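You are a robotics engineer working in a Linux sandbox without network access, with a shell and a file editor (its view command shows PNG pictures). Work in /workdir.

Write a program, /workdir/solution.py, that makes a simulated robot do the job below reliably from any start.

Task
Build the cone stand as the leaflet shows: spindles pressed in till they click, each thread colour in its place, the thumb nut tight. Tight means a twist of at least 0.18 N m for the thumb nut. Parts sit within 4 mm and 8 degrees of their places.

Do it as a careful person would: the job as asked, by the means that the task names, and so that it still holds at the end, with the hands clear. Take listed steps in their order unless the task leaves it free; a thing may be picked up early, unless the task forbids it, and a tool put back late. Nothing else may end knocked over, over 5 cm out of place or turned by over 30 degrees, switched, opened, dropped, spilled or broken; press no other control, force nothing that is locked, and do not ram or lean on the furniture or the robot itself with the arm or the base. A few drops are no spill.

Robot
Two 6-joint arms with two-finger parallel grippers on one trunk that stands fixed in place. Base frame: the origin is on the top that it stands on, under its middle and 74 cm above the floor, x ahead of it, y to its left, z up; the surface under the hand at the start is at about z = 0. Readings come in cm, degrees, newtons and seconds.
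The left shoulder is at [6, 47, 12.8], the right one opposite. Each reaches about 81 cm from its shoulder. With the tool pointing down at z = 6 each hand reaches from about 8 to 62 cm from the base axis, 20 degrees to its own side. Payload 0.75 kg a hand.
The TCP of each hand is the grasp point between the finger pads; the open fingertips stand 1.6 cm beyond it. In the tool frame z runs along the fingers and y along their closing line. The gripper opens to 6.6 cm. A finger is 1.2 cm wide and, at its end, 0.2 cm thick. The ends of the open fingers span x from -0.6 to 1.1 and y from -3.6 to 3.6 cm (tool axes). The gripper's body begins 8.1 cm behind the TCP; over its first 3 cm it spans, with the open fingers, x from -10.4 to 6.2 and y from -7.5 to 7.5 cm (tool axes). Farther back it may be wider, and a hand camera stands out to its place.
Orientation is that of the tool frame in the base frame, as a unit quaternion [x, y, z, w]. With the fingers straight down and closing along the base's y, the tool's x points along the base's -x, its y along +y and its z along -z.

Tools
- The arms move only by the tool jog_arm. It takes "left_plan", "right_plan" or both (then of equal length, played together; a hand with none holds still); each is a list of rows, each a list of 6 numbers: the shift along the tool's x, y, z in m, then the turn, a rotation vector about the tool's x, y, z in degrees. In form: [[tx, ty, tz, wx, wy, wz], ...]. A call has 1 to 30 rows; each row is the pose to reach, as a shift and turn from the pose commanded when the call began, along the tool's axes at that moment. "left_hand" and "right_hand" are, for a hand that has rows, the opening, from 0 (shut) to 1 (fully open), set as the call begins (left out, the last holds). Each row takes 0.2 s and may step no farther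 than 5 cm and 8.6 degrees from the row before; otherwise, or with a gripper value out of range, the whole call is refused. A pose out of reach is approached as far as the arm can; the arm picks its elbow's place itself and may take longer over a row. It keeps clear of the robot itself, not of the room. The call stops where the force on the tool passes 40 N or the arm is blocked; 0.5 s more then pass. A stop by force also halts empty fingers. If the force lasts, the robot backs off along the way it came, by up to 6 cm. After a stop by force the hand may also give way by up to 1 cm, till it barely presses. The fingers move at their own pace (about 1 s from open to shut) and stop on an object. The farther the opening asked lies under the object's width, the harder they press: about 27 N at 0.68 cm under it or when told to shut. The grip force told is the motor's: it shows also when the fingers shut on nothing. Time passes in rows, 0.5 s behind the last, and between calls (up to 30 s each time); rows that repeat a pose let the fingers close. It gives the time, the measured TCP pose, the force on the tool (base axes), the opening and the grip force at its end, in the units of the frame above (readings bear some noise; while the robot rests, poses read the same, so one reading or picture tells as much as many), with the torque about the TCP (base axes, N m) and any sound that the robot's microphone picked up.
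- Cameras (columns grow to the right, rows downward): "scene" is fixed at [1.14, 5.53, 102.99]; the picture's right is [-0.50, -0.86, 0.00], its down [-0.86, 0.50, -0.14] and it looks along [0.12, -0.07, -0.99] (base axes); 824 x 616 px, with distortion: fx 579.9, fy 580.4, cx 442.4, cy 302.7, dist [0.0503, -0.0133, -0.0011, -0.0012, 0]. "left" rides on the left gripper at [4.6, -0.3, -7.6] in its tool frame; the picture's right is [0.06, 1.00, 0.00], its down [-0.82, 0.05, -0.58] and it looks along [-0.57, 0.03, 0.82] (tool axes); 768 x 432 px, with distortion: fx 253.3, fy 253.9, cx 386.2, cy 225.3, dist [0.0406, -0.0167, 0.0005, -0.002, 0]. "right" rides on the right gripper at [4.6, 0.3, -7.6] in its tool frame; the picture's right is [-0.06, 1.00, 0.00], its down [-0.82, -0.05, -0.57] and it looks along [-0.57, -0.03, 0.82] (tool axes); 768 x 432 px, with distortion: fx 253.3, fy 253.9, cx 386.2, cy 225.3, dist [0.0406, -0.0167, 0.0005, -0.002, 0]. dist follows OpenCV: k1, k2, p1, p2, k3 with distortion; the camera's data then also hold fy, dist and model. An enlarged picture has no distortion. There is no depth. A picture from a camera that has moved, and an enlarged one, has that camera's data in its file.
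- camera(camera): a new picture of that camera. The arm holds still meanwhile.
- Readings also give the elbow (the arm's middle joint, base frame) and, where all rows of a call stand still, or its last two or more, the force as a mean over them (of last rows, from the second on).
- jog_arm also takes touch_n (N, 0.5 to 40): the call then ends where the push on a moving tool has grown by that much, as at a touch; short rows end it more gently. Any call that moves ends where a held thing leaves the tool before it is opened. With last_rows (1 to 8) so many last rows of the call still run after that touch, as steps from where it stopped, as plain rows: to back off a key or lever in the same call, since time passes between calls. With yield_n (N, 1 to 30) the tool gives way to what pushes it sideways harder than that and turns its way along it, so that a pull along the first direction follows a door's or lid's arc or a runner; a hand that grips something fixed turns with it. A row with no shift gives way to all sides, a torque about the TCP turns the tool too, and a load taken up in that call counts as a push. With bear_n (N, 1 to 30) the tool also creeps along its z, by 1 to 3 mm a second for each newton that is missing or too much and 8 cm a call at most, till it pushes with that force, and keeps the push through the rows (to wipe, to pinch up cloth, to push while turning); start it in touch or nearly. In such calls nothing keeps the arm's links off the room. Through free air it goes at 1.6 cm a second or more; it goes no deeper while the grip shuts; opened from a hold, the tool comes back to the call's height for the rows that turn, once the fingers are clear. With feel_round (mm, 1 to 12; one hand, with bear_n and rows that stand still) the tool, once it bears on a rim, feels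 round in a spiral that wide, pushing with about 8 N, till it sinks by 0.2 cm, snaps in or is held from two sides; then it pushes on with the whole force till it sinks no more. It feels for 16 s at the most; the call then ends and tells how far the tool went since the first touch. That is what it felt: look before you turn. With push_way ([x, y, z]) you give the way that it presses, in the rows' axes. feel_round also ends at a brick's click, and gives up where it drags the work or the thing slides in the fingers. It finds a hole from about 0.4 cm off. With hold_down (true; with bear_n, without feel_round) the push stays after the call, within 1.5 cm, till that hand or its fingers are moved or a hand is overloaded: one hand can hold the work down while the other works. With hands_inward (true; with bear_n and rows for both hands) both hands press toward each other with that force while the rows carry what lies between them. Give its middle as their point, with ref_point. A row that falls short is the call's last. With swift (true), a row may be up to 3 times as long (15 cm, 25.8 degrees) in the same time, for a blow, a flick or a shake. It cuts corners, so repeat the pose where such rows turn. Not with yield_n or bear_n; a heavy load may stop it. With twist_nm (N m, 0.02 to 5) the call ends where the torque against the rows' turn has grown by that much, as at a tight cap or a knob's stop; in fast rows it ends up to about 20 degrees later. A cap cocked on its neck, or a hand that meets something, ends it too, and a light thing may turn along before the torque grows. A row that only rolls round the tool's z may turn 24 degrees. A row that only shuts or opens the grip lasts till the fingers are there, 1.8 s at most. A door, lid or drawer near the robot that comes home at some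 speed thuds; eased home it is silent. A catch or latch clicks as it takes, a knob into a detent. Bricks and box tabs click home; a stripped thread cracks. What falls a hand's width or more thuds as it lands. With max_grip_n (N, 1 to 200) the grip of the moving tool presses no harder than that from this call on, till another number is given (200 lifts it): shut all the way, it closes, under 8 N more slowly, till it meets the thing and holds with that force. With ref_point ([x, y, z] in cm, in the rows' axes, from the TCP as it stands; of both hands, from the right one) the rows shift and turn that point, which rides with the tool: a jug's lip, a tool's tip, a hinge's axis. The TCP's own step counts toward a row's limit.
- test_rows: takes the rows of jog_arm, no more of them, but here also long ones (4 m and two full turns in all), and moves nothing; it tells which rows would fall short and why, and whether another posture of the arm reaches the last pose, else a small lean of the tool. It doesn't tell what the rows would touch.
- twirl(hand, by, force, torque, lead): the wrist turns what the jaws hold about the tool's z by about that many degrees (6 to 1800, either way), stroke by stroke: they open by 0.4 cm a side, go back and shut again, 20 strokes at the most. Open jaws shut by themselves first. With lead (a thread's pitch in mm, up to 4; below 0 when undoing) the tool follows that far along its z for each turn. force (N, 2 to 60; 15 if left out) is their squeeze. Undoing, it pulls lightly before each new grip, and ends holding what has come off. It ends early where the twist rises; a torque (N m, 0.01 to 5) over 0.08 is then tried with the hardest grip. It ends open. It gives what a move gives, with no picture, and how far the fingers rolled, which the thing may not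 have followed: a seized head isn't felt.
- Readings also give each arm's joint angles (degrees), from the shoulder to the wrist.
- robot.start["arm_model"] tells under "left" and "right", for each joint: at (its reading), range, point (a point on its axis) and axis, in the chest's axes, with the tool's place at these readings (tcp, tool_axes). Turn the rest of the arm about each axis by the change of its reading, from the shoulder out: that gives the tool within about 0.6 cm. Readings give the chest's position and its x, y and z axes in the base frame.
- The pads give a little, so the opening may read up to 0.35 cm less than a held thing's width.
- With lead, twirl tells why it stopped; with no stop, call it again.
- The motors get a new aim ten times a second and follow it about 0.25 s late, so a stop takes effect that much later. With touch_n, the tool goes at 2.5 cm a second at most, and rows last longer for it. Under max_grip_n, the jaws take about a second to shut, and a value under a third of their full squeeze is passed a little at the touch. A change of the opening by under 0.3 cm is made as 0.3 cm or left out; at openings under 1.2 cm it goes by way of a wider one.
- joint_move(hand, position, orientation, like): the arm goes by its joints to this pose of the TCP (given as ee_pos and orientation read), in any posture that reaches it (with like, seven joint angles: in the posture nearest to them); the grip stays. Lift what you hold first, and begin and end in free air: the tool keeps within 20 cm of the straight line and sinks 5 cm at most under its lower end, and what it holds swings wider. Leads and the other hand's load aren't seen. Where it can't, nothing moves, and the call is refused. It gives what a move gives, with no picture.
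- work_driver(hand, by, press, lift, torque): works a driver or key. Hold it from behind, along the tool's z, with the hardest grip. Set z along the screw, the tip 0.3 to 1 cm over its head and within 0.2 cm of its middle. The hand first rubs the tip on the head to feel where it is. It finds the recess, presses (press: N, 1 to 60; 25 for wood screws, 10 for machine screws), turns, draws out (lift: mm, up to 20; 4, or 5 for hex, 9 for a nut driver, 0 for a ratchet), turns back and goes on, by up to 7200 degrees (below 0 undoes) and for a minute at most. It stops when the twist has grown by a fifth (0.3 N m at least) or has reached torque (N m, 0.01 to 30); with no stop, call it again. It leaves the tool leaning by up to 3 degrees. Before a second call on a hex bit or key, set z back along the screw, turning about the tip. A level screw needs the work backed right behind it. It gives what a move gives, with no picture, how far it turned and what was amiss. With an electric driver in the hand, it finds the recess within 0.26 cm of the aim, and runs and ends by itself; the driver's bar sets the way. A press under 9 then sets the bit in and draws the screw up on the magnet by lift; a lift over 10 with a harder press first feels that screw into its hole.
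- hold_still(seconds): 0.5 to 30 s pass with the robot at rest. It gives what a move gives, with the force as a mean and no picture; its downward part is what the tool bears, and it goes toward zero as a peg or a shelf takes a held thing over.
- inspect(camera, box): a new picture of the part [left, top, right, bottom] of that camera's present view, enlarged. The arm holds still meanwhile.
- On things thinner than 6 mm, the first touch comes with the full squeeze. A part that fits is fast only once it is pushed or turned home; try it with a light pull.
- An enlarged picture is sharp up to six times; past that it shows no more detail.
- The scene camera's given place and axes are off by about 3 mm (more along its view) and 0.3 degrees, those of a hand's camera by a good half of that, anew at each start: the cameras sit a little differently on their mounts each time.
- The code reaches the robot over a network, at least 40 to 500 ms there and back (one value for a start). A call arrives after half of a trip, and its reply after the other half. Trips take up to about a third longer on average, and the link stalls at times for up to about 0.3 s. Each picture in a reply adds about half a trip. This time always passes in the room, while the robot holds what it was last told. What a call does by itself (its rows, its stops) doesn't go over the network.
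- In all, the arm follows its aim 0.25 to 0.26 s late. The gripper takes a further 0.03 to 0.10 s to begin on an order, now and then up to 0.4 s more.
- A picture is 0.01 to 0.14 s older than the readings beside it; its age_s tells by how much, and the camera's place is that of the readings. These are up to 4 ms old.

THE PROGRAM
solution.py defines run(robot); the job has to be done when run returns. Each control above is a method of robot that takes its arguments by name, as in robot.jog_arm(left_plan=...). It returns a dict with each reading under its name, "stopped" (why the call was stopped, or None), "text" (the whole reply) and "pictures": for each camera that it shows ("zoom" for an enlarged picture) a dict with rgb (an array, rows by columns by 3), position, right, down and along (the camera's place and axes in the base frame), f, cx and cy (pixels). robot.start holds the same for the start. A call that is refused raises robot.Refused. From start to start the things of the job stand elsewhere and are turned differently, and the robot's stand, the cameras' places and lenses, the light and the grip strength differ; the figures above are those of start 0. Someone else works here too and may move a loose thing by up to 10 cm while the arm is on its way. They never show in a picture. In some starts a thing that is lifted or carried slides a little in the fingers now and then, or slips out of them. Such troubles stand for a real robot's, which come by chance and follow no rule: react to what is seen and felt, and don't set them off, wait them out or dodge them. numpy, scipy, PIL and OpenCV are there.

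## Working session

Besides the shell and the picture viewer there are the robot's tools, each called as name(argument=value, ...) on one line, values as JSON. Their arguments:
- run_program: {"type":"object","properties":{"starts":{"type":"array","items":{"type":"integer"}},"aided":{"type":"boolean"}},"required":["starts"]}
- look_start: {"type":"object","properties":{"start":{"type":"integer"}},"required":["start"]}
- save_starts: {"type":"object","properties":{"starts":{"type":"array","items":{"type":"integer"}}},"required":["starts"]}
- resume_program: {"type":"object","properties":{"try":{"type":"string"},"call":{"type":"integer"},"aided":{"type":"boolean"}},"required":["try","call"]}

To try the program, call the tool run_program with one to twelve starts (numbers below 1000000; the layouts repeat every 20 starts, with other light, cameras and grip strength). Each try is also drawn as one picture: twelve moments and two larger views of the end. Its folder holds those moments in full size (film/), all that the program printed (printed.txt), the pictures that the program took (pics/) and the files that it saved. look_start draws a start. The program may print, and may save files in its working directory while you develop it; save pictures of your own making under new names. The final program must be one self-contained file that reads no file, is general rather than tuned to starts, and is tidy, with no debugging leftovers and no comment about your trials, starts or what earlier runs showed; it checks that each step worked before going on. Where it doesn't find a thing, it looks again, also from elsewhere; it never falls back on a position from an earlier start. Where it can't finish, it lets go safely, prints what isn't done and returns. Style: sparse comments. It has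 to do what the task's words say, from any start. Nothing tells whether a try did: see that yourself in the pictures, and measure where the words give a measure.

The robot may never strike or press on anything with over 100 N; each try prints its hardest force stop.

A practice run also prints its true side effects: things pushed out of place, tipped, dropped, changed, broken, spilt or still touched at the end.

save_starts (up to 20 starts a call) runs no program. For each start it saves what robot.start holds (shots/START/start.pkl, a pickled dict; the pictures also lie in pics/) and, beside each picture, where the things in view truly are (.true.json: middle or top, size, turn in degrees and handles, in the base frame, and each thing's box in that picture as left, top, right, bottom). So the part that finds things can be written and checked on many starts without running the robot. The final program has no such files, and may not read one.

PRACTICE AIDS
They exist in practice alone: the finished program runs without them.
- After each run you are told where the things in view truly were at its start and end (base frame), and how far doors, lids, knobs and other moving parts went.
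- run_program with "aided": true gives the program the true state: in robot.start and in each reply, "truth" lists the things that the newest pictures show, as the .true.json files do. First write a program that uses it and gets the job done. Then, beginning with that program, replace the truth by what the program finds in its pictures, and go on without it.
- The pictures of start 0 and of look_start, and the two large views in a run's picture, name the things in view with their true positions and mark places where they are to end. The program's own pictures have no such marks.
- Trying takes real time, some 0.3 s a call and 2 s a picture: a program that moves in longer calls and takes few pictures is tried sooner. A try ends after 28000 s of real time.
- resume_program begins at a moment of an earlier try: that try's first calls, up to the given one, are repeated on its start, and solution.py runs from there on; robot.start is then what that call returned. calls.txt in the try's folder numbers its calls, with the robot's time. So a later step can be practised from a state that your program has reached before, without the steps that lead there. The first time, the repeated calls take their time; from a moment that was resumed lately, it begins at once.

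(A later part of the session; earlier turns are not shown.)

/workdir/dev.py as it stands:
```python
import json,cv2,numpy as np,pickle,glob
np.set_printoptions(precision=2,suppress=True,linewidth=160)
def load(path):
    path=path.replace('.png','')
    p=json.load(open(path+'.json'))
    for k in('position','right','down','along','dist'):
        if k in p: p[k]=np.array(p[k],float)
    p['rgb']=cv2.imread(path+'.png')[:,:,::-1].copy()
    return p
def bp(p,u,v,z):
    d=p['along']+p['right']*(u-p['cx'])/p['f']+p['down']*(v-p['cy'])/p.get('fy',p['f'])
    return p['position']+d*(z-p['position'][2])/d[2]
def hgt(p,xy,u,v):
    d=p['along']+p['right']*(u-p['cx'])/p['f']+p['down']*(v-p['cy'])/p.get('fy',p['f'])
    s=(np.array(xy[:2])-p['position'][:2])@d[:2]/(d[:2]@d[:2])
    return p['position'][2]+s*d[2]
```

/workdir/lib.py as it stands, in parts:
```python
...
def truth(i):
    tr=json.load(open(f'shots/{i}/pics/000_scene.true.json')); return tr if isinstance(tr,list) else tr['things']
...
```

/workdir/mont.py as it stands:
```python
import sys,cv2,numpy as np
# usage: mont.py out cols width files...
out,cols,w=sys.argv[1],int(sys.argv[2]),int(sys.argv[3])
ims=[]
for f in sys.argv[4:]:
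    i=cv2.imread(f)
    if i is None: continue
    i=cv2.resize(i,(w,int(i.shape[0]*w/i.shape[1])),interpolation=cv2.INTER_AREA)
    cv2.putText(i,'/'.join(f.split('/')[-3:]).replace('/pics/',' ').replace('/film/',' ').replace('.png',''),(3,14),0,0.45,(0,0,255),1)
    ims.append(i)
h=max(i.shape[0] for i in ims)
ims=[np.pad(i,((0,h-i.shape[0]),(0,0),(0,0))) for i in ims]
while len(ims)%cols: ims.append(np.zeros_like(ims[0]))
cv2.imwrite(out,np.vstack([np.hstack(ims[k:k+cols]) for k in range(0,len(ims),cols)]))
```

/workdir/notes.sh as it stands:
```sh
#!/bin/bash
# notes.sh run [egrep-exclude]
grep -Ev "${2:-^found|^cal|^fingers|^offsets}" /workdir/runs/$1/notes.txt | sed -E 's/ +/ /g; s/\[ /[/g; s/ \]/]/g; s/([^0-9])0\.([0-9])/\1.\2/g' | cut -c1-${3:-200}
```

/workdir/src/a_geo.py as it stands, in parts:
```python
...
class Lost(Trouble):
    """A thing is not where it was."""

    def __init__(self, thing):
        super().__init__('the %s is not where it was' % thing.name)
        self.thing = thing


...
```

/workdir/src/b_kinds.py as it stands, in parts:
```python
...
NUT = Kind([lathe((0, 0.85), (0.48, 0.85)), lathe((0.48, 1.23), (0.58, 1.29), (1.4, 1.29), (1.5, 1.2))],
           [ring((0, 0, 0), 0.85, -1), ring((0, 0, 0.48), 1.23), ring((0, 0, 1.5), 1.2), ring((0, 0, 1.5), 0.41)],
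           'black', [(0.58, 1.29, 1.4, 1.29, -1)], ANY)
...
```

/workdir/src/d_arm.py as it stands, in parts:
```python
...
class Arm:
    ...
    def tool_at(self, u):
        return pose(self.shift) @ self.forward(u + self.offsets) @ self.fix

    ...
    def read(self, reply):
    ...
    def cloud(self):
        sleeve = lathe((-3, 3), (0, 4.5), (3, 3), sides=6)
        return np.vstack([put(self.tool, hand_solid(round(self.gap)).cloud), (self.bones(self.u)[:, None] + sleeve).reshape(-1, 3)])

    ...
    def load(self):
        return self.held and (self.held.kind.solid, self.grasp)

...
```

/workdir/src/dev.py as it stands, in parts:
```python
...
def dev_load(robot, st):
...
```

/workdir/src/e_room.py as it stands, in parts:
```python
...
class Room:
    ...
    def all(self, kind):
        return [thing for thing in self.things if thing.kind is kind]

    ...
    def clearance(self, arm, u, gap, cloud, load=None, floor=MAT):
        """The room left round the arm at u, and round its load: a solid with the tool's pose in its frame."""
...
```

```bash
cd /workdir; cp -r src old/src_020; for s in 100 101 103 104 107 110 111 112 114 117 118 119; do echo "== $s $(grep STATE runs/020_start$s/notes.txt | tail -1)"; grep -E 'TROUBLE|left the tool|stopover' runs/020_start$s/notes.txt | grep -v put_aside | sed -E 's/TROUBLE //; s/is not where it was//; s/ +/ /g' | cut -c1-110; done
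```

```text
== 100 STATE step14 call 713 time 1060.2
Trouble('the fingers missed the cone holder') call 264
stopover guide bar [ -9. -27. 1.2] -90.
Trouble('the fingers missed the thumb nut') call 752
 !! right call 807 stopped in row 16 (right hand): the held thing left the tool; the commanded pose is now the
Trouble('a move was refused: row 4 steps farther than a row can; nothing moved') call 808
 !! right call 820 stopped in row 14 (right hand): the held thing left the tool; the commanded pose is now the
Trouble('a move was refused: row 4 steps farther than a row can; nothing moved') call 821
== 101 STATE step7 call 288 time 497.6
Lost('the cone holder ') call 292
stopover cone holder None None
Lost('the cone holder ') call 307
Lost('the cone holder ') call 324
stopover cone holder None None
Lost('the cone holder ') call 338
stopover cone holder None None
Lost('the cone holder ') call 354
== 103 STATE step2 call 286 time 519.9
 !! left call 320 stopped in row 2 (left hand): the held thing left the tool; the commanded pose is now the me
Lost('the foam pad ') call 329
Lost('the foam pad ') call 338
Lost('the foam pad ') call 346
Lost('the foam pad ') call 358
stopover foam pad None None
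Lost('the foam pad ') call 367
== 104 STATE step14 call 741 time 1165.
Trouble('a move was refused: row 1 steps farther than a row can; nothing moved') call 62
stopover guide bar [ 3. 24. 1.2] 180.
 !! right call 448 stopped in row 8 (right hand): the held thing left the tool; the commanded pose is now the 
Lost('the mast ') call 448
Trouble('the mast does not keep still') call 461
 !! left call 514 stopped in row 6 (left hand): the held thing left the tool; the commanded pose is now the me
Lost('the guide bar ') call 514
Trouble('a move was refused: row 1 steps farther than a row can; nothing moved') call 751
Trouble('the fingers missed the thumb nut') call 762
Trouble('the fingers missed the thumb nut') call 774
== 107 STATE step10 call 446 time 702.2
stopover guide bar [ -3. -21. 1.2] 90.
Lost('the blue cone ') call 450
Lost('the blue cone ') call 472
stopover blue cone None None
Lost('the blue cone ') call 486
stopover blue cone None None
Lost('the blue cone ') call 501
stopover blue cone None None
Lost('the blue cone ') call 519
== 110 STATE step7 call 280 time 382.
 !! right call 290 stopped in row 6 (right hand): the held thing left the tool; the commanded pose is now the 
Lost('the cone holder ') call 290
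stopover cone holder None None
Lost('the cone holder ') call 294
stopover cone holder None None
Lost('the cone holder ') call 296
stopover cone holder None None
Lost('the cone holder ') call 302
Trouble('the fingers missed the cone holder') call 324
== 111 
Trouble('the base is not to be seen') call 20
Trouble('the base is not to be seen') call 41
Trouble('the base is not to be seen') call 62
== 112 STATE step7 call 469 time 733.5
stopover cone holder None None
Lost('the cone holder ') call 476
stopover cone holder None None
Lost('the cone holder ') call 489
Lost('the cone holder ') call 506
Lost('the cone holder ') call 524
Lost('the cone holder ') call 542
== 114 
Trouble('the right arm did not get there: stopped in row 7 (right hand): the arm was blocked; the commanded po
Trouble('the right arm did not get there: stopped in row 7 (right hand): the arm was blocked (upper arm on som
Trouble('the right arm did not get there: stopped in row 7 (right hand): the arm was blocked; the commanded po
== 117 STATE step14 call 640 time 924.3
Trouble('the right arm did not get there: stopped in row 7 (right hand): the arm was blocked; the commanded po
stopover mast [ -9. -27. 1.3] 90.
stopover guide bar [ 3. 24. 1.2] 120.
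Trouble('a move was refused: row 4 steps farther than a row can; nothing moved') call 713
Trouble('the fingers missed the thumb nut') call 725
Trouble('the fingers missed the thumb nut') call 737
== 118 STATE step7 call 399 time 617.6
Trouble('the left camera does not find the base') call 9
Lost('the foam pad ') call 190
stopover cone holder None None
Lost('the cone holder ') call 400
Lost('the cone holder ') call 411
Lost('the cone holder ') call 421
stopover cone holder None None
Lost('the cone holder ') call 430
stopover cone holder None None
Lost('the cone holder ') call 442
== 119 STATE step14 call 666 time 1089.5
stopover guide bar [ -9. -21. 1.2] 150.
Lost('the yellow cone ') call 366
 !! right call 754 stopped in row 14 (right hand): the held thing left the tool; the commanded pose is now the
 !! right call 760 stopped in row 11 (right hand): the held thing left the tool; the commanded pose is now the
 !! right call 766 stopped in row 11 (right hand): the held thing left the tool; the commanded pose is now the
Trouble('a move was refused: row 4 steps farther than a row can; nothing moved') call 767
 !! right call 779 stopped in row 12 (right hand): the held thing left the tool; the commanded pose is now the
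Trouble('a move was refused: row 4 steps farther than a row can; nothing moved') call 780
 !! right call 792 stopped in row 11 (right hand): the held thing left the tool; the commanded pose is now the
Trouble('a move was refused: row 4 steps farther than a row can; nothing moved') call 793
```

```bash
cd /workdir && ./notes.sh 020_start119 'gauge|trim|^left_|^right_|^chest|^time|watch' 150 | sed -n '/STATE step14/,$p' | head -60
```

```text
STATE step14 call 666 time 1089.5
strokes right 42. 120 0
 nut .86 .82
stroke 0 120 None ase -92. 0 bar -92. 5 [37.5, -2.6, 25.9] -152. Fz -5.5 Tz .11 gap 2.53 13.7
stroke 1 120 None ase -92. 0 bar -92. 5 [37.5, -2.6, 25.6] 89. Fz -3. Tz .06 gap 2.53 13.7
stroke 2 120 None ase -92. 0 bar -92. 5 [37.5, -2.7, 25.6] -29. Fz -3.3 Tz .12 gap 2.53 13.3
 nut .89 .74
stroke 3 120 None ase -92. 0 bar -92. 5 [37.5, -2.7, 25.5] -144. Fz -.7 Tz .12 gap 2.43 13.
stroke 4 120 None ase -92. 0 bar -92. 5 [37.4, -2.8, 25.5] 101. Fz -.2 Tz .15 gap 2.46 14.1
stroke 5 120 None ase -92. 0 bar -93. 5 [37.5, -2.7, 25.5] -18. Fz -3.8 Tz .09 gap 2.46 14.5
 nut .89 .65
stroke 6 120 None ase -92. 0 bar -93. 5 [37.5, -2.6, 25.4] -137. Fz -.7 Tz .11 gap 2.46 12.8
stroke 7 120 None ase -92. 0 bar -93. 5 [37.6, -2.6, 25.4] 102. Fz -4.8 Tz .09 gap 2.46 13.2
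stroke 8 120 None ase -92. 0 bar -93. 5 [37.6, -2.6, 25.4] -17. Fz -2.5 Tz .09 gap 2.46 13.6
 nut .86 .56
stroke 9 120 None ase -92. 0 bar -93. 5 [37.6, -2.7, 25.3] -137. Fz 0. Tz .09 gap 2.46 12.4
stroke 10 120 None ase -92. 0 bar -93. 5 [37.6, -2.6, 25.3] 103. Fz -.7 Tz .09 gap 2.46 12.6
stroke 11 120 None ase -92. 0 bar -93. 5 [37.6, -2.6, 25.3] -17. Fz -3.3 Tz .1 gap 2.46 13.7
 nut .85 .47
stroke 12 120 None ase -92. 0 bar -93. 5 [37.5, -2.6, 25.2] -137. Fz -2.9 Tz .13 gap 2.46 13.4
stroke 13 120 None ase -92. 0 bar -93. 5 [37.5, -2.7, 25.2] 103. Fz -2.4 Tz .1 gap 2.46 13.9
stroke 14 120 None ase -92. 0 bar -93. 4 [37.6, -2.8, 25.2] -17. Fz -1.7 Tz .08 gap 2.46 12.5
 nut .86 .38
stroke 15 120 None ase -92. 0 bar -92. 4 [37.4, -2.7, 25.1] -137. Fz -4.1 Tz .09 gap 2.46 12.7
stroke 16 120 None ase -92. 0 bar -94. 1 [37.8, -2.7, 25.1] 103. Fz 0. Tz .12 gap 2.46 13.9
stroke 17 120 None ase -92. 0 bar -94. 0 [37.7, -2.8, 25.1] -17. Fz -3.7 Tz .11 gap 2.46 13.1
 nut .97 .33
 !! right call 754 stopped in row 14 (right hand): the held thing left the tool; the commanded pose is now the measured one
stroke 18 98 stopped in row 14 (right hand): the held thing ase -92. 0 bar -92. 2 [37.3, -3.3, 25.1] -45. Fz 1.2 Tz -.07 gap 0. 21.7
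 nut .9 .33
 !! right call 760 stopped in row 11 (right hand): the held thing left the tool; the commanded pose is now the measured one
stroke 19 82 stopped in row 11 (right hand): the held thing ase -92. 0 bar -93. 2 [37.3, -3.4, 25.1] -46. Fz .9 Tz -.03 gap 0. 21.8
 nut .89 .34
 !! right call 766 stopped in row 11 (right hand): the held thing left the tool; the commanded pose is now the measured one
stroke 20 75 stopped in row 11 (right hand): the held thing ase -92. 0 bar -93. 2 [37.3, -3.5, 25.1] -46. Fz 1.4 Tz .05 gap 0. 3.5
TROUBLE Trouble('a move was refused: row 4 steps farther than a row can; nothing moved') call 767
strokes right 42. 480 350
 nut .92 .31
 !! right call 779 stopped in row 12 (right hand): the held thing left the tool; the commanded pose is now the measured one
stroke 0 84 stopped in row 12 (right hand): the held thing l ase -92. 0 bar -93. 2 [37.3, -3.4, 25.1] -46. Fz -.7 Tz -.02 gap 0. 21.8
TROUBLE Trouble('a move was refused: row 4 steps farther than a row can; nothing moved') call 780
strokes right 42. 120 0
 nut .97 .28
 !! right call 792 stopped in row 11 (right hand): the held thing left the tool; the commanded pose is now the measured one
stroke 0 75 stopped in row 11 (right hand): the held thing l ase -92. 0 bar -93. 1 [37.4, -2.9, 25.1] -47. Fz -1.2 Tz .04 gap 0. 22.2
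TROUBLE Trouble('a move was refused: row 4 steps farther than a row can; nothing moved') call 793
```

```bash
cd /workdir && for s in 100 101 103 104 107 110 111 112 114 117 118 119; do d=runs/020_start$s; echo $s $(stat -c %y $d/state_ready.pkl $d/state_step2.pkl $d/state_step7.pkl $d/state_step14.pkl $d/notes.txt $d/film.png 2>/dev/null | cut -c12-16); done; ls runs/020_start119 | grep -v '^f0\|^f1\|^state'; ls runs/020_start119/pics | wc -l; tail -3 runs/020_start119/calls.txt | cut -c1-200; nproc; cat runs/020_start119/printed.txt | head
```

```text
100 18:38 18:47 19:02 19:36 20:02 00:00
101 18:40 18:49 19:01 19:20 00:00
103 18:45 19:10 19:17 00:00
104 18:39 18:48 19:00 19:47 19:50 00:00
107 18:44 18:53 19:05 19:35 00:00
110 18:40 18:46 18:57 19:06 00:00
111 18:45 00:00
112 18:42 19:05 19:20 19:37 00:00
114 18:46 00:00
117 18:43 18:52 19:02 19:24 19:42 00:00
118 18:42 18:51 19:05 19:19 00:00
119 18:39 18:49 19:03 19:35 20:03 00:00
cal.pkl
calls.txt
film
film.png
moves.pkl
notes.txt
pics
printed.txt
solution.py
336
791 1451.6 s jog_arm
792 1456.7 s jog_arm
793 1461.2 s jog_arm
2
Stopped, as a move was refused: row 4 steps farther than a row can; nothing moved. Not done: thumb nut.
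```

```bash
cd /workdir && ./notes.sh 020_start100 'gauge|trim|^left_|^right_|^chest|^time|watch' 130 | sed -n '/STATE step14/,$p' | sed 's/stopped in row [0-9]* (right hand)//' | cut -c1-110 | head -60; ./notes.sh 020_start104 'gauge|trim|^left_|^right_|^chest|^time|watch' 130 | sed -n '/STATE step13/,$p' | cut -c1-130 | head -60
```

```text
STATE step14 call 713 time 1060.2
strokes right 28. 130 0
 nut .97 .86
stroke 0 130 None ase -91. 0 bar -91. 6 [29.8, -1.5, 25.6] 14. Fz -1.1 Tz .09 gap 2.44 15.3
stroke 1 130 None ase -91. 0 bar -91. 6 [29.8, -1.6, 25.6] -114. Fz .1 Tz .11 gap 2.49 15.7
stroke 2 130 None ase -91. 0 bar -91. 6 [29.7, -1.7, 25.5] 116. Fz -.2 Tz .13 gap 2.52 15.6
 nut .92 .75
stroke 3 130 None ase -91. 0 bar -91. 5 [29.8, -1.4, 25.5] -14. Fz .6 Tz .1 gap 2.46 15.4
stroke 4 130 None ase -91. 0 bar -91. 6 [29.8, -1.5, 25.5] -140. Fz .3 Tz .06 gap 2.46 15.2
stroke 5 130 None ase -91. 0 bar -91. 6 [29.8, -1.7, 25.4] 91. Fz .1 Tz .09 gap 2.52 12.4
 nut .86 .64
stroke 6 130 None ase -91. 0 bar -92. 5 [29.8, -1.4, 25.4] -41. Fz 6.2 Tz .09 gap 2.49 15.1
TROUBLE Trouble('the fingers missed the thumb nut') call 752
strokes right 28. 130 0
 nut .86 .6
stroke 0 130 None ase -91. 0 bar -91. 6 [29.8, -1.3, 25.4] -167. Fz -.8 Tz .1 gap 2.46 14.7
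stroke 1 130 None ase -91. 0 bar -91. 6 [29.8, -1.3, 25.3] 66. Fz .3 Tz .11 gap 2.52 15.8
stroke 2 130 None ase -91. 0 bar -91. 6 [29.8, -1.2, 25.3] -64. Fz .3 Tz .12 gap 2.52 16.
 nut .88 .51
stroke 3 130 None ase -91. 0 bar -92. 5 [29.9, -1.2, 25.3] 166. Fz 1.5 Tz .11 gap 2.46 15.8
stroke 4 130 None ase -91. 0 bar -91. 6 [29.7, -1.4, 25.2] 40. Fz -.4 Tz .06 gap 2.46 14.8
stroke 5 130 None ase -91. 0 bar -91. 6 [29.8, -1.2, 25.2] -88. Fz 0. Tz .12 gap 2.52 15.4
 nut .97 .41
stroke 6 130 None ase -91. 0 bar -92. 5 [29.8, -1.2, 25.2] 142. Fz .5 Tz .09 gap 2.49 15.7
stroke 7 130 None ase -91. 0 bar -92. 4 [29.9, -1.2, 25.1] 13. Fz .7 Tz .11 gap 2.46 15.7
stroke 8 130 None ase -91. 0 bar -91. 3 [29.8, -1.3, 25.1] -114. Fz -.1 Tz .09 gap 2.49 15.
 nut .98 .33
stroke 9 130 None ase -91. 0 bar -90. 2 [29.8, -1.3, 25.1] 121. Fz .1 Tz .18 gap 2.52 15.6
 !! right call 807 : the held thing left the tool; the commanded pose is now the measured one
stroke 10 115 : the held thing ase -91. 0 bar -89. 2 [29.7, -2.2, 25.1] 115. Fz 2. Tz -.04 gap 0. 24
TROUBLE Trouble('a move was refused: row 4 steps farther than a row can; nothing moved') call 808
strokes right 28. 130 0
 nut .97 .28
 !! right call 820 : the held thing left the tool; the commanded pose is now the measured one
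stroke 0 99 : the held thing l ase -96. 0 bar -94. 2 [30.2, -3.1, 25.1] 108. Fz -.8 Tz -.01 gap 0. 2
TROUBLE Trouble('a move was refused: row 4 steps farther than a row can; nothing moved') call 821
STATE step13 call 712 time 1112.6
plan thumb nut left 2.14 4.8 tilt 35. at [0. 0. 1.45] [-22.05 19.17 111.78 -50.09 33.73 89.22]
locate thumb nut .95 [.97 .95] moved [-.13 .03 .1] z .68 free .4 [0. -.06 -.04]
grip thumb nut 2.44 2.6 [-.04 .03 .04] 29.4
lined thumb nut [.21 .74 .95 .87] [.43 -.06 -.24] [.3 .06 -.01] release 0.
 sunk -.61 [-.12 -.04] Fz .1
 is in .79 -.62 [-.07 .05] 2.19
 sunk -.74 [.02 -.11] Fz 6.6
SEATED? thumb nut .66 [-0. -0. .05] [-.24 .41 .01]
 TRUE thumb nut [39.4, 2.0, 25.7] -14. 1 [24.9, 26.4]
STATE step14 call 741 time 1165.
strokes left 57. 370 240
 nut .93 .84
TROUBLE Trouble('a move was refused: row 1 steps farther than a row can; nothing moved') call 751
strokes left 57. 370 240
 !! left call 755 heard: thud
 nut .49 1.12
TROUBLE Trouble('the fingers missed the thumb nut') call 762
strokes left 50. 370 240
 nut .36 1.06
TROUBLE Trouble('the fingers missed the thumb nut') call 774
```

```bash
cd /workdir && ./notes.sh 020_start117 'gauge|trim|^left_|^right_|^chest|^time|watch' 130 | sed -n '/STATE step14/,$p' | sed 's/stopped in row [0-9]* (right hand)//' | cut -c1-130 | head -40
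```

```text
STATE step14 call 640 time 924.3
strokes left 20. 190 60
 !! left call 641 stops so far: 1
 !! right call 642 stops so far: 1
 !! left call 645 stops so far: 1
 nut .77 .75
 !! left call 647 stops so far: 1
 !! left call 648 stops so far: 1
 !! left call 649 stops so far: 1
stroke 0 130 None ase 88. 0 bar 87. 5 [29.4, 2.8, 25.6] 2. Fz .4 Tz .11 gap 2.51 12.9
 !! left call 650 stops so far: 1
 !! left call 651 stops so far: 1
 !! left call 652 stops so far: 1
 !! left call 653 stops so far: 1
stroke 1 130 None ase 88. 0 bar 87. 5 [29.4, 2.8, 25.6] -129. Fz .7 Tz .07 gap 2.51 13.1
 !! left call 654 stops so far: 1
 !! left call 655 stops so far: 1
 !! left call 656 stops so far: 1
 !! left call 657 stops so far: 1
stroke 2 130 None ase 88. 0 bar 86. 5 [29.3, 2.8, 25.5] 102. Fz -.1 Tz .12 gap 2.44 13.
 !! left call 658 stops so far: 1
 nut .73 .63
 !! left call 660 stops so far: 1
 !! left call 661 stops so far: 1
 !! left call 662 stops so far: 1
stroke 3 130 None ase 88. 0 bar 86. 5 [29.3, 2.8, 25.5] -27. Fz -.2 Tz .07 gap 2.51 13.6
 !! left call 663 stops so far: 1
 !! left call 664 stops so far: 1
 !! left call 665 stops so far: 1
stroke 4 130 None ase 88. 0 bar 87. 5 [29.5, 2.9, 25.5] -157. Fz -1.6 Tz .12 gap 2.51 13.5
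 !! left call 666 stops so far: 1
 !! left call 667 stops so far: 1
 !! left call 668 stops so far: 1
 !! left call 669 stops so far: 1
stroke 5 130 None ase 88. 0 bar 86. 4 [29.2, 2.7, 25.4] 73. Fz -.3 Tz .08 gap 2.48 13.4
 !! left call 670 stops so far: 1
 nut .77 .53
 !! left call 672 stops so far: 1
 !! left call 673 stops so far: 1
 !! left call 674 stops so far: 1
```

```bash
cd /workdir && ./notes.sh 020_start117 'gauge|trim|^left_|^right_|^chest|^time|watch|[0-9] stops so far' 130 | sed -n '/STATE step14/,$p' | sed 's/stopped in row [0-9]* (right hand)//' | cut -c1-130 | tail -16; cat > mv.py <<'E'
import sys,pickle,numpy as np
# mv.py run first last : moves
np.set_printoptions(precision=1,suppress=True,linewidth=200)
f=open('runs/%s/moves.pkl'%sys.argv[1],'rb'); M=[]
while True:
    try: M.append(pickle.load(f))
    except EOFError: break
T={round(float(l.split()[1]),1):int(l.split()[0]) for l in open('runs/%s/calls.txt'%sys.argv[1]) if l.split()[0].isdigit()}
for n,(u0,s0),part,sl,u,opt,r in M:
    c=T.get(round(r['time'],1),-1)
    if int(sys.argv[2])<=c<=int(sys.argv[3]):
        print(c,n[0],len(part),'goal',part[-1],'err',u-part[-1],'F',np.array(r[n+'_contact_force']),'T',np.round(np.array(r[n+'_ft_torque'])*100).astype(int),'gap %.1f'%r[n+'_finger_gap'],{k.split('_')[-1]:round(v,2) for k,v in opt.items()},(r['stopped'] or '')[:int(sys.argv[4]) if sys.argv[4:] else 40])
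        if len(sys.argv)>5: print(part)
E
python3 mv.py 020_start117 706 714; python3 mv.py 020_start104 742 756; python3 mv.py 020_start100 745 753
```

```text
 nut .85 .3
stroke 12 130 None ase 88. 0 bar 88. 5 [29.5, 3.2, 25.2] -110. Fz -.6 Tz .12 gap 2.48 12.8
stroke 13 130 None ase 88. 0 bar 87. 5 [29.6, 3.1, 25.2] 120. Fz 1. Tz .11 gap 2.51 12.8
stroke 14 130 None ase 88. 0 bar 87. 3 [29.5, 3.0, 25.1] -11. Fz .8 Tz .06 gap 2.51 13.3
 nut .81 .21
stroke 15 130 None ase 88. 0 bar 86. 2 [29.4, 2.9, 25.1] -140. Fz 0. Tz .09 gap 2.48 13.3
 nut .71 .18
stroke 16 122 stopped in row 17 (left hand): the torque grew ase 88. 0 bar 86. 0 [29.3, 2.9, 25.0] 110. Fz 6.9 Tz -.09 gap 2.48 13
TROUBLE Trouble('a move was refused: row 4 steps farther than a row can; nothing moved') call 713
strokes left 20. 180 50
 !! left call 717 heard: thud / stops so far: 1
 nut .15 .61
TROUBLE Trouble('the fingers missed the thumb nut') call 725
strokes left 20. 190 60
 nut .28 .48
TROUBLE Trouble('the fingers missed the thumb nut') call 737
706 l 3 goal [-70.   28.5  44.   21.3 102.1 -73.1] err [-0.   0.2 -0.4  0.1  0.2 -0. ] F [-1.3  6.2  0.7] T [ 6 -1 -4] gap 2.5 {'n': np.int64(15), 'hand': 0.0} 
707 l 18 goal [-56.1  25.4  49.2 -16.2  96.7  62. ] err [-0.1 -0.2  0.3  0.1 -0.2 -0.1] F [-4.8  6.3  0. ] T [ -4 -11   9] gap 2.5 {'nm': 0.22} 
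708 l 20 goal [-70.1  28.6  44.   21.6 101.9 -73.3] err [ 0.2 -0.3  0.5 -0.3 -0.4  0. ] F [-2.   8.  -4.6] T [ 1 -1 -6] gap 3.9 {'hand': 0.59} 
710 l 2 goal [-69.9  28.2  44.8  20.6 100.6 -73.5] err [-0.   0.4 -0.8 -0.   0.3  0.1] F [-1.5  6.2 -2.9] T [ 2 -2  3] gap 3.9 {} 
711 l 3 goal [-69.9  28.6  44.   20.6 101.  -73.4] err [-0.  -0.   0.  -0.  -0.4 -0.1] F [ 1.7 -2.2  3.9] T [26 15  3] gap 2.5 {'n': np.int64(15), 'hand': 0.0} 
712 l 18 goal [-56.2  25.4  49.2 -16.1  96.4  61.8] err [-0.5 -1.5  2.8  1.  -2.6 -4.8] F [ 3.7 -6.   6.9] T [19 11 -9] gap 2.5 {'nm': 0.22} stopped in row 17 (left hand): the torqu
713 l 5 goal [-55.7  25.1  44.4 -15.6 100.2  56.1] err [-0.4 -0.6  1.   0.5 -0.3 -0.6] F [-4.6  5.9 -7.9] T [-16 -11  -3] gap 2.5 {} 
714 l 22 goal [-12. -25. 105.   0.  85.   0.] err [ 0.3  0.1 -0.4 -0.4  0.5  0.4] F [ 3.1 -1.   0.6] T [ 2  3 -3] gap 2.5 {} 
742 l 19 goal [-74.1  29.6  53.   54.9  85.9 -80.5] err [ 0.3  0.4 -0.1 -0.6 -0.3 -0.2] F [ 1.5 -8.7  2.5] T [6 9 0] gap 3.9 {'hand': 0.59} 
743 r 17 goal [ 33.9   8.2  65.8  29.   81.3 -52.4] err [-0.1  0.3 -0.  -0.  -0.   0.3] F [-4.7 -3.3 -4. ] T [-6 -3 -7] gap 6.5 {'hand': 1.0} 
746 l 6 goal [-71.4  30.3  54.9  54.7  82.3 -81.2] err [-0.1 -0.5 -0.4 -0.1  0.1  0.5] F [-0.4 -1.1  1.8] T [5 7 3] gap 3.9 {} 
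748 l 2 goal [-71.6  30.9  54.6  56.   82.9 -81.6] err [ 0.1 -0.2  0.3 -0.3 -0.1  0.1] F [-1.1  0.8  0.3] T [-2  5 -5] gap 3.9 {} 
749 l 3 goal [-71.5  30.7  54.9  55.7  82.8 -81.5] err [ 0.   0.3 -0.4  0.2  0.3  0.1] F [-0.4  1.4  1.9] T [ 0  5 -5] gap 2.5 {'n': 15, 'hand': 0.0} 
750 l 5 goal [-74.3  30.8  51.9  56.1  87.  -80.5] err [ 0.1  0.2 -0.1 -0.1 -0.1 -0.2] F [ 0.6 -0.2 -1.7] T [-8  6 -3] gap 2.5 {} 
751 l 23 goal [-12. -25. 105.   0.  85.   0.] err [-0.2 -0.3 -0.5  0.3  0.1 -0.1] F [ 2.4 -1.8  2. ] T [7 3 4] gap 2.5 {} 
752 r 17 goal [ 12. -25. 105.   0.  85.   0.] err [-0.3 -0.2 -0.1  0.5  0.3 -0.3] F [3.2 1.8 2.5] T [ 3 -2  5] gap 6.5 {} 
753 l 23 goal [-74.4  29.5  53.4  55.2  85.8 -81.2] err [ 0.  -0.2  0.9 -0.5 -0.3 -0.4] F [ 2.2 -8.3  2.8] T [ 7 10  0] gap 3.9 {'hand': 0.59} 
754 r 17 goal [ 33.8   8.3  65.7  29.   81.3 -52.4] err [-0.1  0.1  0.3 -0.2 -0.3 -0.2] F [-2.5 -1.5 -1.2] T [-8  5 -4] gap 6.5 {'hand': 1.0} 
746 r 2 goal [ 51.5  26.8  47.6  29.4  96.6 -72. ] err [-0.1 -0.2 -1.1  0.2  0.6 -0.3] F [-3.5 -4.2 -2.8] T [ 5 -1 -2] gap 3.9 {} 
747 r 3 goal [ 51.3  26.6  46.6  29.6  97.1 -72.3] err [ 0.   0.  -0.1 -0.1 -0.1  0.1] F [-0.6 -0.1 -0.9] T [  7 -17  -6] gap 2.5 {'n': np.int64(15), 'hand': 0.0} 
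748 r 18 goal [ 71.7  25.2  50.6 -24.   93.8  68. ] err [ 0.1 -0.5 -0.2 -0.3 -0.3  0.3] F [-0.7 -5.5  6.2] T [ 2 -4  9] gap 2.5 {'nm': 0.22} 
749 r 20 goal [ 51.1  26.8  48.1  30.3  96.4 -72.4] err [ 1.6  0.6  1.2  0.6 -1.4  0.5] F [-3.5  4.6 -1.9] T [ 15  -5 -29] gap 3.8 {'hand': 0.59} 
750 r 2 goal [ 51.1  26.8  48.1  30.3  96.4 -72.4] err [-1.8  0.7 -0.8 -0.7  1.9 -0.2] F [2.8 2.8 0.1] T [ 1  3 -4] gap 3.9 {} 
751 r 3 goal [ 49.3  27.5  47.2  29.6  98.3 -72.6] err [-0.1 -0.5 -0.1 -0.3  0.2 -0.1] F [-1.3 -2.5 -3.2] T [ 3 -3 -4] gap 0.0 {'n': np.int64(15), 'hand': 0.0} 
752 r 3 goal [ 49.2  27.   47.1  29.3  98.5 -72.7] err [ 0.1 -0.1  0.2  0.3 -0.6 -0.2] F [3.4 3.7 0.8] T [ 3  4 -4] gap 3.9 {'hand': 0.59} 
753 r 4 goal [ 48.3  28.3  41.4  30.1 102.4 -71.7] err [ 0.5  0.3  0.1 -0.5  0.1  0.3] F [-5.1 -4.9 -5.4] T [  0 -11   0] gap 3.9 {} 
```

```bash
cd /workdir && cat > t23.py <<'E'
import sys,pickle,numpy as np
from lib import *
import lib
def load(run,tag):
    class R: start={}
    return dev_load(R,pickle.load(open('runs/%s/state_%s.pkl'%(run,tag),'rb')))
def moves(run):
    f=open('runs/%s/moves.pkl'%run,'rb'); M=[]
    while True:
        try: M.append(pickle.load(f))
        except EOFError: break
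    T={round(float(l.split()[1]),1):int(l.split()[0]) for l in open('runs/%s/calls.txt'%run) if l.split()[0].isdigit()}
    return {T.get(round(m[-1]['time'],1),-1):m for m in M}
if __name__=='__main__':
    room=load('020_start100','step14'); M=moves('020_start100'); L,R=room.arms
    for c in (744,746,748,749,750):
        if c not in M: continue
        r=M[c][-1]; L.read(r); R.read(r); print(c,L.u.round(),L.force,R.force)
    for u in M[749][2][::2]:
        print(u.round(), round(room.clearance(R,u,3.9,L.cloud()),1), round(room.clearance(R,u,3.9,room.cloud(but=room.all(NUT))),1), R.tool_at(u)[:3,3].round(1))
E
cat lib.py; python3 t23.py; python3 mv.py 020_start100 736 745; python3 mv.py 020_start114 1 200 110 | grep -B1 -A1 stopped | cut -c1-270; python3 mv.py 020_start117 1 40 110 x| grep -A16 stopped | cut -c1-250
```

```text
import glob,json,pickle,time
from dev import load
for _f in sorted(glob.glob('/workdir/src/[a-y]_*.py'))+['/workdir/src/dev.py']: exec(compile(open(_f).read(),_f,'exec'))
np.set_printoptions(precision=2,suppress=True,linewidth=170)
def truth(i):
    tr=json.load(open(f'shots/{i}/pics/000_scene.true.json')); return tr if isinstance(tr,list) else tr['things']
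def records(p):
    o=[]
    with open(p,'rb') as f:
        while True:
            try: o.append(pickle.load(f))
            except EOFError: return o
744 [-35.  20.  64. -53.  89.  80.] [ 0.4  1.  -0.1] [-5.3 -5.  -3.3]
746 [-35.  20.  64. -53.  89.  80.] [-0.8 -0.2  1.2] [-3.5 -4.2 -2.8]
748 [-35.  20.  64. -53.  89.  80.] [ 0.  -0.2 -0.6] [-0.7 -5.5  6.2]
749 [-35.  20.  64. -53.  89.  80.] [-0.2  0.5 -0.5] [-3.5  4.6 -1.9]
750 [-35.  20.  64. -53.  89.  80.] [-1.   0.   0.2] [2.8 2.8 0.1]
[ 72.  25.  50. -24.  93.  68.] 3.0 1.1 [29.5 -1.8 27.5]
[ 72.  25.  50. -24.  93.  68.] 3.0 1.1 [29.5 -1.8 27.5]
[ 70.  19.  61. -20.  84.  55.] 3.0 0.6 [29.4 -1.8 26.9]
[ 68.  15.  67. -15.  75.  39.] 3.0 0.5 [29.4 -1.9 26.9]
[65. 12. 71. -7. 70. 21.] 3.0 0.5 [29.4 -1.9 26.9]
[62. 11. 73.  2. 67.  2.] 3.0 0.5 [29.4 -2.  26.9]
[ 59.  11.  72.  11.  69. -18.] 3.0 0.5 [29.4 -2.  26.9]
[ 56.  14.  69.  19.  74. -36.] 3.0 0.6 [29.4 -2.  26.9]
[ 53.  18.  63.  25.  81. -53.] 3.0 0.5 [29.4 -2.1 26.9]
[ 52.  23.  54.  29.  91. -66.] 3.0 0.5 [29.5 -2.1 26.9]
736 r 20 goal [ 51.1  27.   47.4  30.3  96.8 -72.2] err [ 0.4  0.2  0.5 -0.5 -0.1  0.3] F [-4.1 -4.9 -2.7] T [-3 -2 -6] gap 3.9 {'hand': 0.59} 
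737 r 2 goal [ 51.5  26.5  48.   29.3  96.2 -72.1] err [-0.   0.7 -0.9 -0.1  0.5  0.1] F [ 0.3  1.1 -1.5] T [ 2 -1  6] gap 3.9 {} 
738 r 3 goal [ 51.5  27.2  47.1  29.2  96.6 -72. ] err [-0.  -0.5  0.2 -0.  -0.5  0.1] F [4.3 5.7 3. ] T [-14   9   3] gap 2.5 {'n': np.int64(15), 'hand': 0.0} 
739 r 18 goal [ 71.7  25.3  50.3 -24.   93.9  67.8] err [ 0.1  0.  -0.2  0.1  0.3  0.2] F [ 0.  -3.8  0.3] T [8 1 6] gap 2.5 {'nm': 0.22} 
740 r 20 goal [ 51.1  27.   47.6  30.3  96.7 -72.3] err [-0.   0.2  0.2 -0.2  0.2  0. ] F [-3.8 -5.2 -3.5] T [-1  1 -3] gap 3.9 {'hand': 0.59} 
741 r 2 goal [ 51.1  26.9  47.8  30.3  96.5 -72.3] err [-0.   0.4 -0.4  0.1  0.  -0.1] F [2.  3.9 0.4] T [-10   0  -3] gap 3.9 {} 
742 r 3 goal [ 51.1  27.3  47.3  30.4  96.5 -72.4] err [-0.  -0.  -0.2 -0.1  0.1 -0. ] F [4.1 4.6 0.9] T [10 11 -5] gap 2.5 {'n': np.int64(15), 'hand': 0.0} 
743 r 18 goal [ 71.7  25.3  50.4 -24.   93.9  67.9] err [-0.2 -0.4  0.7  0.4 -0.2  0.2] F [-0.5 -7.   0.1] T [13  3  9] gap 2.5 {'nm': 0.22} 
744 r 20 goal [ 51.1  26.9  47.7  30.3  96.6 -72.3] err [ 0.2 -0.4  0.4 -0.3 -0.4  0.2] F [-5.3 -5.  -3.3] T [-3 -6 -7] gap 3.9 {'hand': 0.59} 
33 r 8 goal [ 39.5 -10.  100.7   2.8  89.2   4.3] err [-0.2  0.1  0.1 -0.1 -0.1 -0.1] F [-3.  -2.7 -2.2] T [ 3 -8  1] gap 6.6 {'hand': 1.0} 
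35 r 13 goal [  2.3 -72.8 148.3  32.   95.9 -67.7] err [ 24.9  42.4 -32.  -20.   -4.7  48. ] F [-1.3 -1.6 -2.8] T [ 6 -6  2] gap 6.6 {'hand': 1.0} stopped in row 7 (right hand): the arm was blocked; the commanded pose is now the measured one
36 r 9 goal [ 12. -25. 105.   0.  85.   0.] err [ 0.9  0.9 -0.8 -0.4  0.2  0.4] F [-3.2  0.2 -3.3] T [3 9 3] gap 6.6 {} 
--
69 r 8 goal [ 39.5 -10.  100.7   2.7  89.2   4.4] err [-0.2  0.2  0.1 -0.1  0.1 -0.2] F [-3.1 -3.4 -2.4] T [ 1 -8  0] gap 6.6 {'hand': 1.0} 
71 r 13 goal [  3.8 -72.9 148.4  31.7  95.2 -66.5] err [ 23.5  42.5 -31.6 -19.8  -4.3  47.3] F [-1.7 -2.7 -2.3] T [1 7 9] gap 6.6 {'hand': 1.0} stopped in row 7 (right hand): the arm was blocked (upper arm on something outside); the commanded pose is now
72 r 9 goal [ 12. -25. 105.   0.  85.   0.] err [ 1.   1.3 -1.3  0.   0.5  0.4] F [-3.3 -0.6 -3.1] T [1 9 3] gap 6.6 {} 
--
105 r 8 goal [ 39.5 -10.  100.7   2.8  89.2   4.4] err [-0.2  0.3  0.   0.   0.  -0.2] F [-2.  -2.9 -0.8] T [-7  0  2] gap 6.6 {'hand': 1.0} 
107 r 13 goal [  3.6 -72.9 148.4  31.8  95.3 -66.6] err [ 24.   42.7 -31.9 -19.9  -4.3  47.4] F [-2.1 -2.9 -2. ] T [0 5 7] gap 6.6 {'hand': 1.0} stopped in row 7 (right hand): the arm was blocked; the commanded pose is now the measured one
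108 r 9 goal [ 12. -25. 105.   0.  85.   0.] err [ 0.8  1.  -0.9 -0.1  0.2  0.7] F [-2.7 -0.1 -2.2] T [-3  6  2] gap 6.6 {} 
35 r 15 goal [  5.7 -72.1 148.1  26.8  96.  -69.2] err [ 22.6  41.2 -34.7 -18.3  -0.8  45.7] F [-2.  -2.4 -3.7] T [2 7 3] gap 6.6 {'hand': 1.0} stopped in row 7 (right hand): the arm was blocked; the commanded pose is now the measured one
[[ 40.  -11.8 102.7  -1.2  90.4  -1.5]
 [ 37.4 -15.8 105.    1.   91.5  -6.2]
 [ 34.1 -21.2 107.9   3.8  92.9 -12.4]
 [ 30.5 -26.8 110.9   6.7  94.3 -18.8]
 [ 26.8 -32.7 114.2   9.9  95.9 -25.7]
 [ 23.  -38.7 117.5  13.   97.4 -32.7]
 [ 19.4 -44.5 120.6  16.1  99.  -39.4]
 [ 15.9 -50.  123.7  19.  100.4 -45.8]
 [ 12.5 -55.4 126.6  21.9 101.8 -52.1]
 [  9.2 -60.7 129.5  24.7 103.2 -58.2]
 [  5.9 -66.  132.4  27.5 104.6 -64.3]
 [  5.7 -68.5 138.3  27.3 101.5 -66.4]
 [  5.7 -70.5 143.9  27.   98.4 -68. ]
 [  5.7 -71.7 147.   26.9  96.6 -68.9]
 [  5.7 -72.1 148.1  26.8  96.  -69.2]]
36 r 10 goal [ 12. -25. 105.   0.  85.   0.] err [ 0.8  1.  -0.9 -0.1  0.1  0.6] F [-2.9  0.1 -2.5] T [-2  9  3] gap 6.6 {} 
```

```bash
cd /workdir && X='gauge|trim|^left_|^right_|^chest|^time|watch|stops so far|^again'; for s in 101 112 118; do echo == $s; ./notes.sh 020_start$s "$X" 150 | grep '^found cone holder'; ./notes.sh 020_start$s "$X" 150 | sed -n '/STATE step7/,$p' | grep -v 'TRUE' | head -14; done; echo == 107;  ./notes.sh 020_start107 "$X" 150 | grep '^found.* cone'; ./notes.sh 020_start107 "$X" 150 | sed -n '/STATE step10/,$p' | grep -v TRUE | head -8
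```

```text
== 101
found cone holder .91 [21.23 -32.82 2.9] -0. [.91 .9 .61]
found cone holder .9 [13.63 -29.02 2.86] -0. [.9 .61 .37]
found cone holder .75 [12.08 -23.01 2.86] 0. [.36]
STATE step7 call 288 time 497.6
plan cone holder right 1.54 5.1 tilt 10. at [0. 0. 3.2] [69.79 -3.66 133.36 5.54 58.13 22.6]
locate cone holder .62 [.28 .49] moved [.07 -.1 -.4] z .21 free 6. [-.16 .05 1.04]
locate cone holder .61 [.33 .39] moved [.34 -.17 -.03] z .58 free 8.67 [-.2 -.07 .49]
TROUBLE Lost('the cone holder is not where it was') call 292
refresh cone holder .58 [-.11 .4 .07]
refresh cone holder .52 [-.23 -.38 -.05]
refresh cone holder .29 [-.07 1.71 .01]
stopover cone holder None None
TROUBLE Lost('the cone holder is not where it was') call 307
refresh cone holder .26 [1.42 3.52 -.01]
refresh cone holder .53 [.59 2.56 0.]
plan cone holder right 1.53 5.1 tilt 10. at [0. 0. 3.2] [69.39 -4.05 133.57 5.55 58.15 22.14]
explore [2.92 3.]
== 112
found cone holder .89 [17.27 -35.81 2.83] 0. [.89 .86 .86]
found cone holder .86 [24.21 -27.57 2.81] 0. [.86 .86 .53]
found cone holder .86 [16.76 -25.66 2.83] 0. [.86 .53 .47]
STATE step7 call 469 time 733.5
plan cone holder right 1.75 5.1 tilt 20. at [0. 0. 3.2] [21.3 -27.05 155.73 25.8 54.11 -108.83]
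locate cone holder .94 [.57 .69] moved [.38 -1.74 -.49] z .09 free .55 [-.04 .05 -.21]
plan cone holder right 1.83 5.1 tilt 10. at [0. 0. 3.2] [24.61 -23.37 153.12 13.5 54.73 51.48]
locate cone holder .58 [.76 .84] moved [2.21 -5.92 .01] z .11 free 1.21 [.08 -.08 -.38]
stopover cone holder None None
TROUBLE Lost('the cone holder is not where it was') call 476
stopover cone holder None None
TROUBLE Lost('the cone holder is not where it was') call 489
refresh blue cone .73 [.01 1.22 .33]
refresh cone holder 0 False
plan cone holder left 11.91 5.1 tilt 50. at [0. 0. 3.2] [-50.46 11.36 136.41 128.5 23.23 -149.87]
TROUBLE Lost('the cone holder is not where it was') call 506
refresh cone holder 0 False
== 118
found cone holder .81 [21.44 -30.58 2.87] 0. [.81 .71 .53]
found cone holder .91 [3.69 -24. 2.65] 0. [.91]
found cone holder .73 [-3.25 -8.95 2.9] 0. [.47]
STATE step7 call 399 time 617.6
stopover cone holder None None
TROUBLE Lost('the cone holder is not where it was') call 400
refresh blue cone 0 False
plan cone holder left 7.54 5.1 tilt 57. at [0. 0. 3.2] [-31.46 20.94 114.89 -44.41 62.11 -53.18]
TROUBLE Lost('the cone holder is not where it was') call 411
refresh cone holder 0 False
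refresh blue cone 0 False
plan cone holder left 7.71 5.1 tilt 64. at [0. 0. 3.2] [-31.7 14.09 123.8 -42.81 55.62 -56.33]
TROUBLE Lost('the cone holder is not where it was') call 421
refresh cone holder 0 False
refresh blue cone 0 False
refresh mast .75 [5.12 -7.27 .13]
stopover cone holder None None
== 107
found cone holder .9 [12.88 -20.87 2.82] .04 [.9 .42 .25]
found red cone .81 [27.44 -21.46 4.89] .03 []
found yellow cone .93 [34.29 -24.24 5.67] -.01 [.93 .5 .37]
found cone holder .91 [10.66 -32.58 2.83] -0. [.91 .89]
found cone holder .89 [6.14 -22.53 2.96] -.02 [.89]
found blue cone .64 [23.89 -38.83 3.] 105.42 []
STATE step10 call 446 time 702.2
refresh blue cone .45 [1.42 -1.73 -.16]
plan blue cone right 4.4 6.6 tilt 57. at [0. 0. 6.6] [30.9 14.47 122.5 -3.67 80.96 21.4]
locate blue cone .46 [.14 .19] moved [.18 -.22 .14] z 3.56 free 95.54 [.26 .37 .94]
locate blue cone .46 [.28 .29] moved [.2 2.31 .08] z 3.5 free 94.97 [.01 -.19 -.27]
TROUBLE Lost('the blue cone is not where it was') call 450
refresh blue cone .43 [2.39 -3.38 -.21]
refresh blue cone .45 [-.54 3.73 -.19]
```

```bash
cd /workdir && python3 - <<'E'
from lib import *
for s in range(100,120):
    tr=truth(s); b=[t for t in tr if 'base' in t['name']][0]
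    print(s,b['centre'][:2],'|',' '.join('%s%s/%s'%(t['name'].split()[-1][0],t['centre'],t['tilt']) for t in tr if t['name'] in('cone holder','thread cone','foam pad','thumb nut') and (t['tilt']>1 or t['foot_top_z'][0]<.4)))
E
ls runs/020_start101/f*holder_0.jpg | tail -8; ls runs/020_start107/f*bluecone_0.jpg | head -3;
```

```text
100 [25.7, -1.6] | p[23.4, 30.6, 1.1]/12 h[18.4, -35.9, 2.3]/0
101 [31.2, -7.2] | h[11.6, -23.2, 2.7]/14
102 [24.8, -2.2] | p[40.1, 26.5, 0.9]/9 h[5.2, -24.6, 2.6]/12
103 [36.2, -2.2] | h[11.8, -33.6, 2.3]/0 p[44.5, 31.9, 0.8]/7
104 [35.2, 2.1] | h[15.1, -16.9, 2.6]/13
105 [25.6, 0.3] | h[14.7, -33.7, 2.5]/10
106 [26.2, -2.2] | p[28.6, 30.8, 1.0]/9 h[3.6, -14.0, 2.3]/0 p[40.8, 23.8, 1.1]/13
107 [25.7, -2.4] | c[25.5, -35.8, 5.2]/11
108 [26.4, -2.3] | p[22.9, 31.3, 0.9]/8 p[34.1, 31.3, 0.9]/8
109 [26.2, -2.2] | p[23.3, 30.5, 1.0]/10 h[13.7, -35.2, 2.7]/15 p[41.4, 25.4, 1.0]/10
110 [36.4, -0.2] | h[16.1, -19.3, 2.6]/11
111 [25.9, -0.7] | h[5.7, -19.6, 2.5]/10 h[18.8, -33.9, 2.6]/14
112 [34.5, -0.5] | p[50.8, 26.6, 0.8]/7 h[17.5, -35.9, 2.3]/0
113 [26.2, -2.2] | p[24.1, 30.6, 1.0]/10 h[1.8, -14.9, 2.3]/0 p[38.1, 30.2, 1.0]/11 h[5.9, -26.4, 2.6]/10
114 [30.4, 3.8] | p[40.4, 36.8, 1.0]/10 h[15.9, -30.2, 2.6]/12 c[38.7, -29.4, 5.2]/11
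115 [26.2, 2.8] | 
116 [26.2, -2.2] | p[39.4, 31.8, 0.9]/7 h[17.9, -35.1, 2.7]/16
117 [33.7, 2.6] | h[8.1, -14.9, 2.3]/0 h[16.0, -30.6, 2.6]/13
118 [26.2, -2.2] | p[31.0, 31.7, 0.9]/7 h[-2.9, -9.7, 2.3]/0 h[4.1, -24.2, 2.3]/0
119 [33.2, -2.7] | p[46.3, 24.3, 1.0]/10 p[35.5, 29.9, 1.1]/13
runs/020_start101/f029_coneholder_0.jpg
runs/020_start101/f030_gaugeconeholder_0.jpg
runs/020_start101/f031_gaugeconeholder_0.jpg
runs/020_start101/f032_gaugeconeholder_0.jpg
runs/020_start101/f033_coneholder_0.jpg
runs/020_start101/f034_coneholder_0.jpg
runs/020_start101/f035_coneholder_0.jpg
runs/020_start101/f036_coneholder_0.jpg
runs/020_start107/f054_bluecone_0.jpg
runs/020_start107/f055_bluecone_0.jpg
runs/020_start107/f056_bluecone_0.jpg
```

```bash
cd /workdir && python3 mont.py /tmp/a.png 2 700 runs/020_start101/f033_coneholder_0.jpg runs/020_start107/f054_bluecone_0.jpg shots/118/pics/000_scene.png shots/111/pics/000_scene.png
```

```text
(no output)
```

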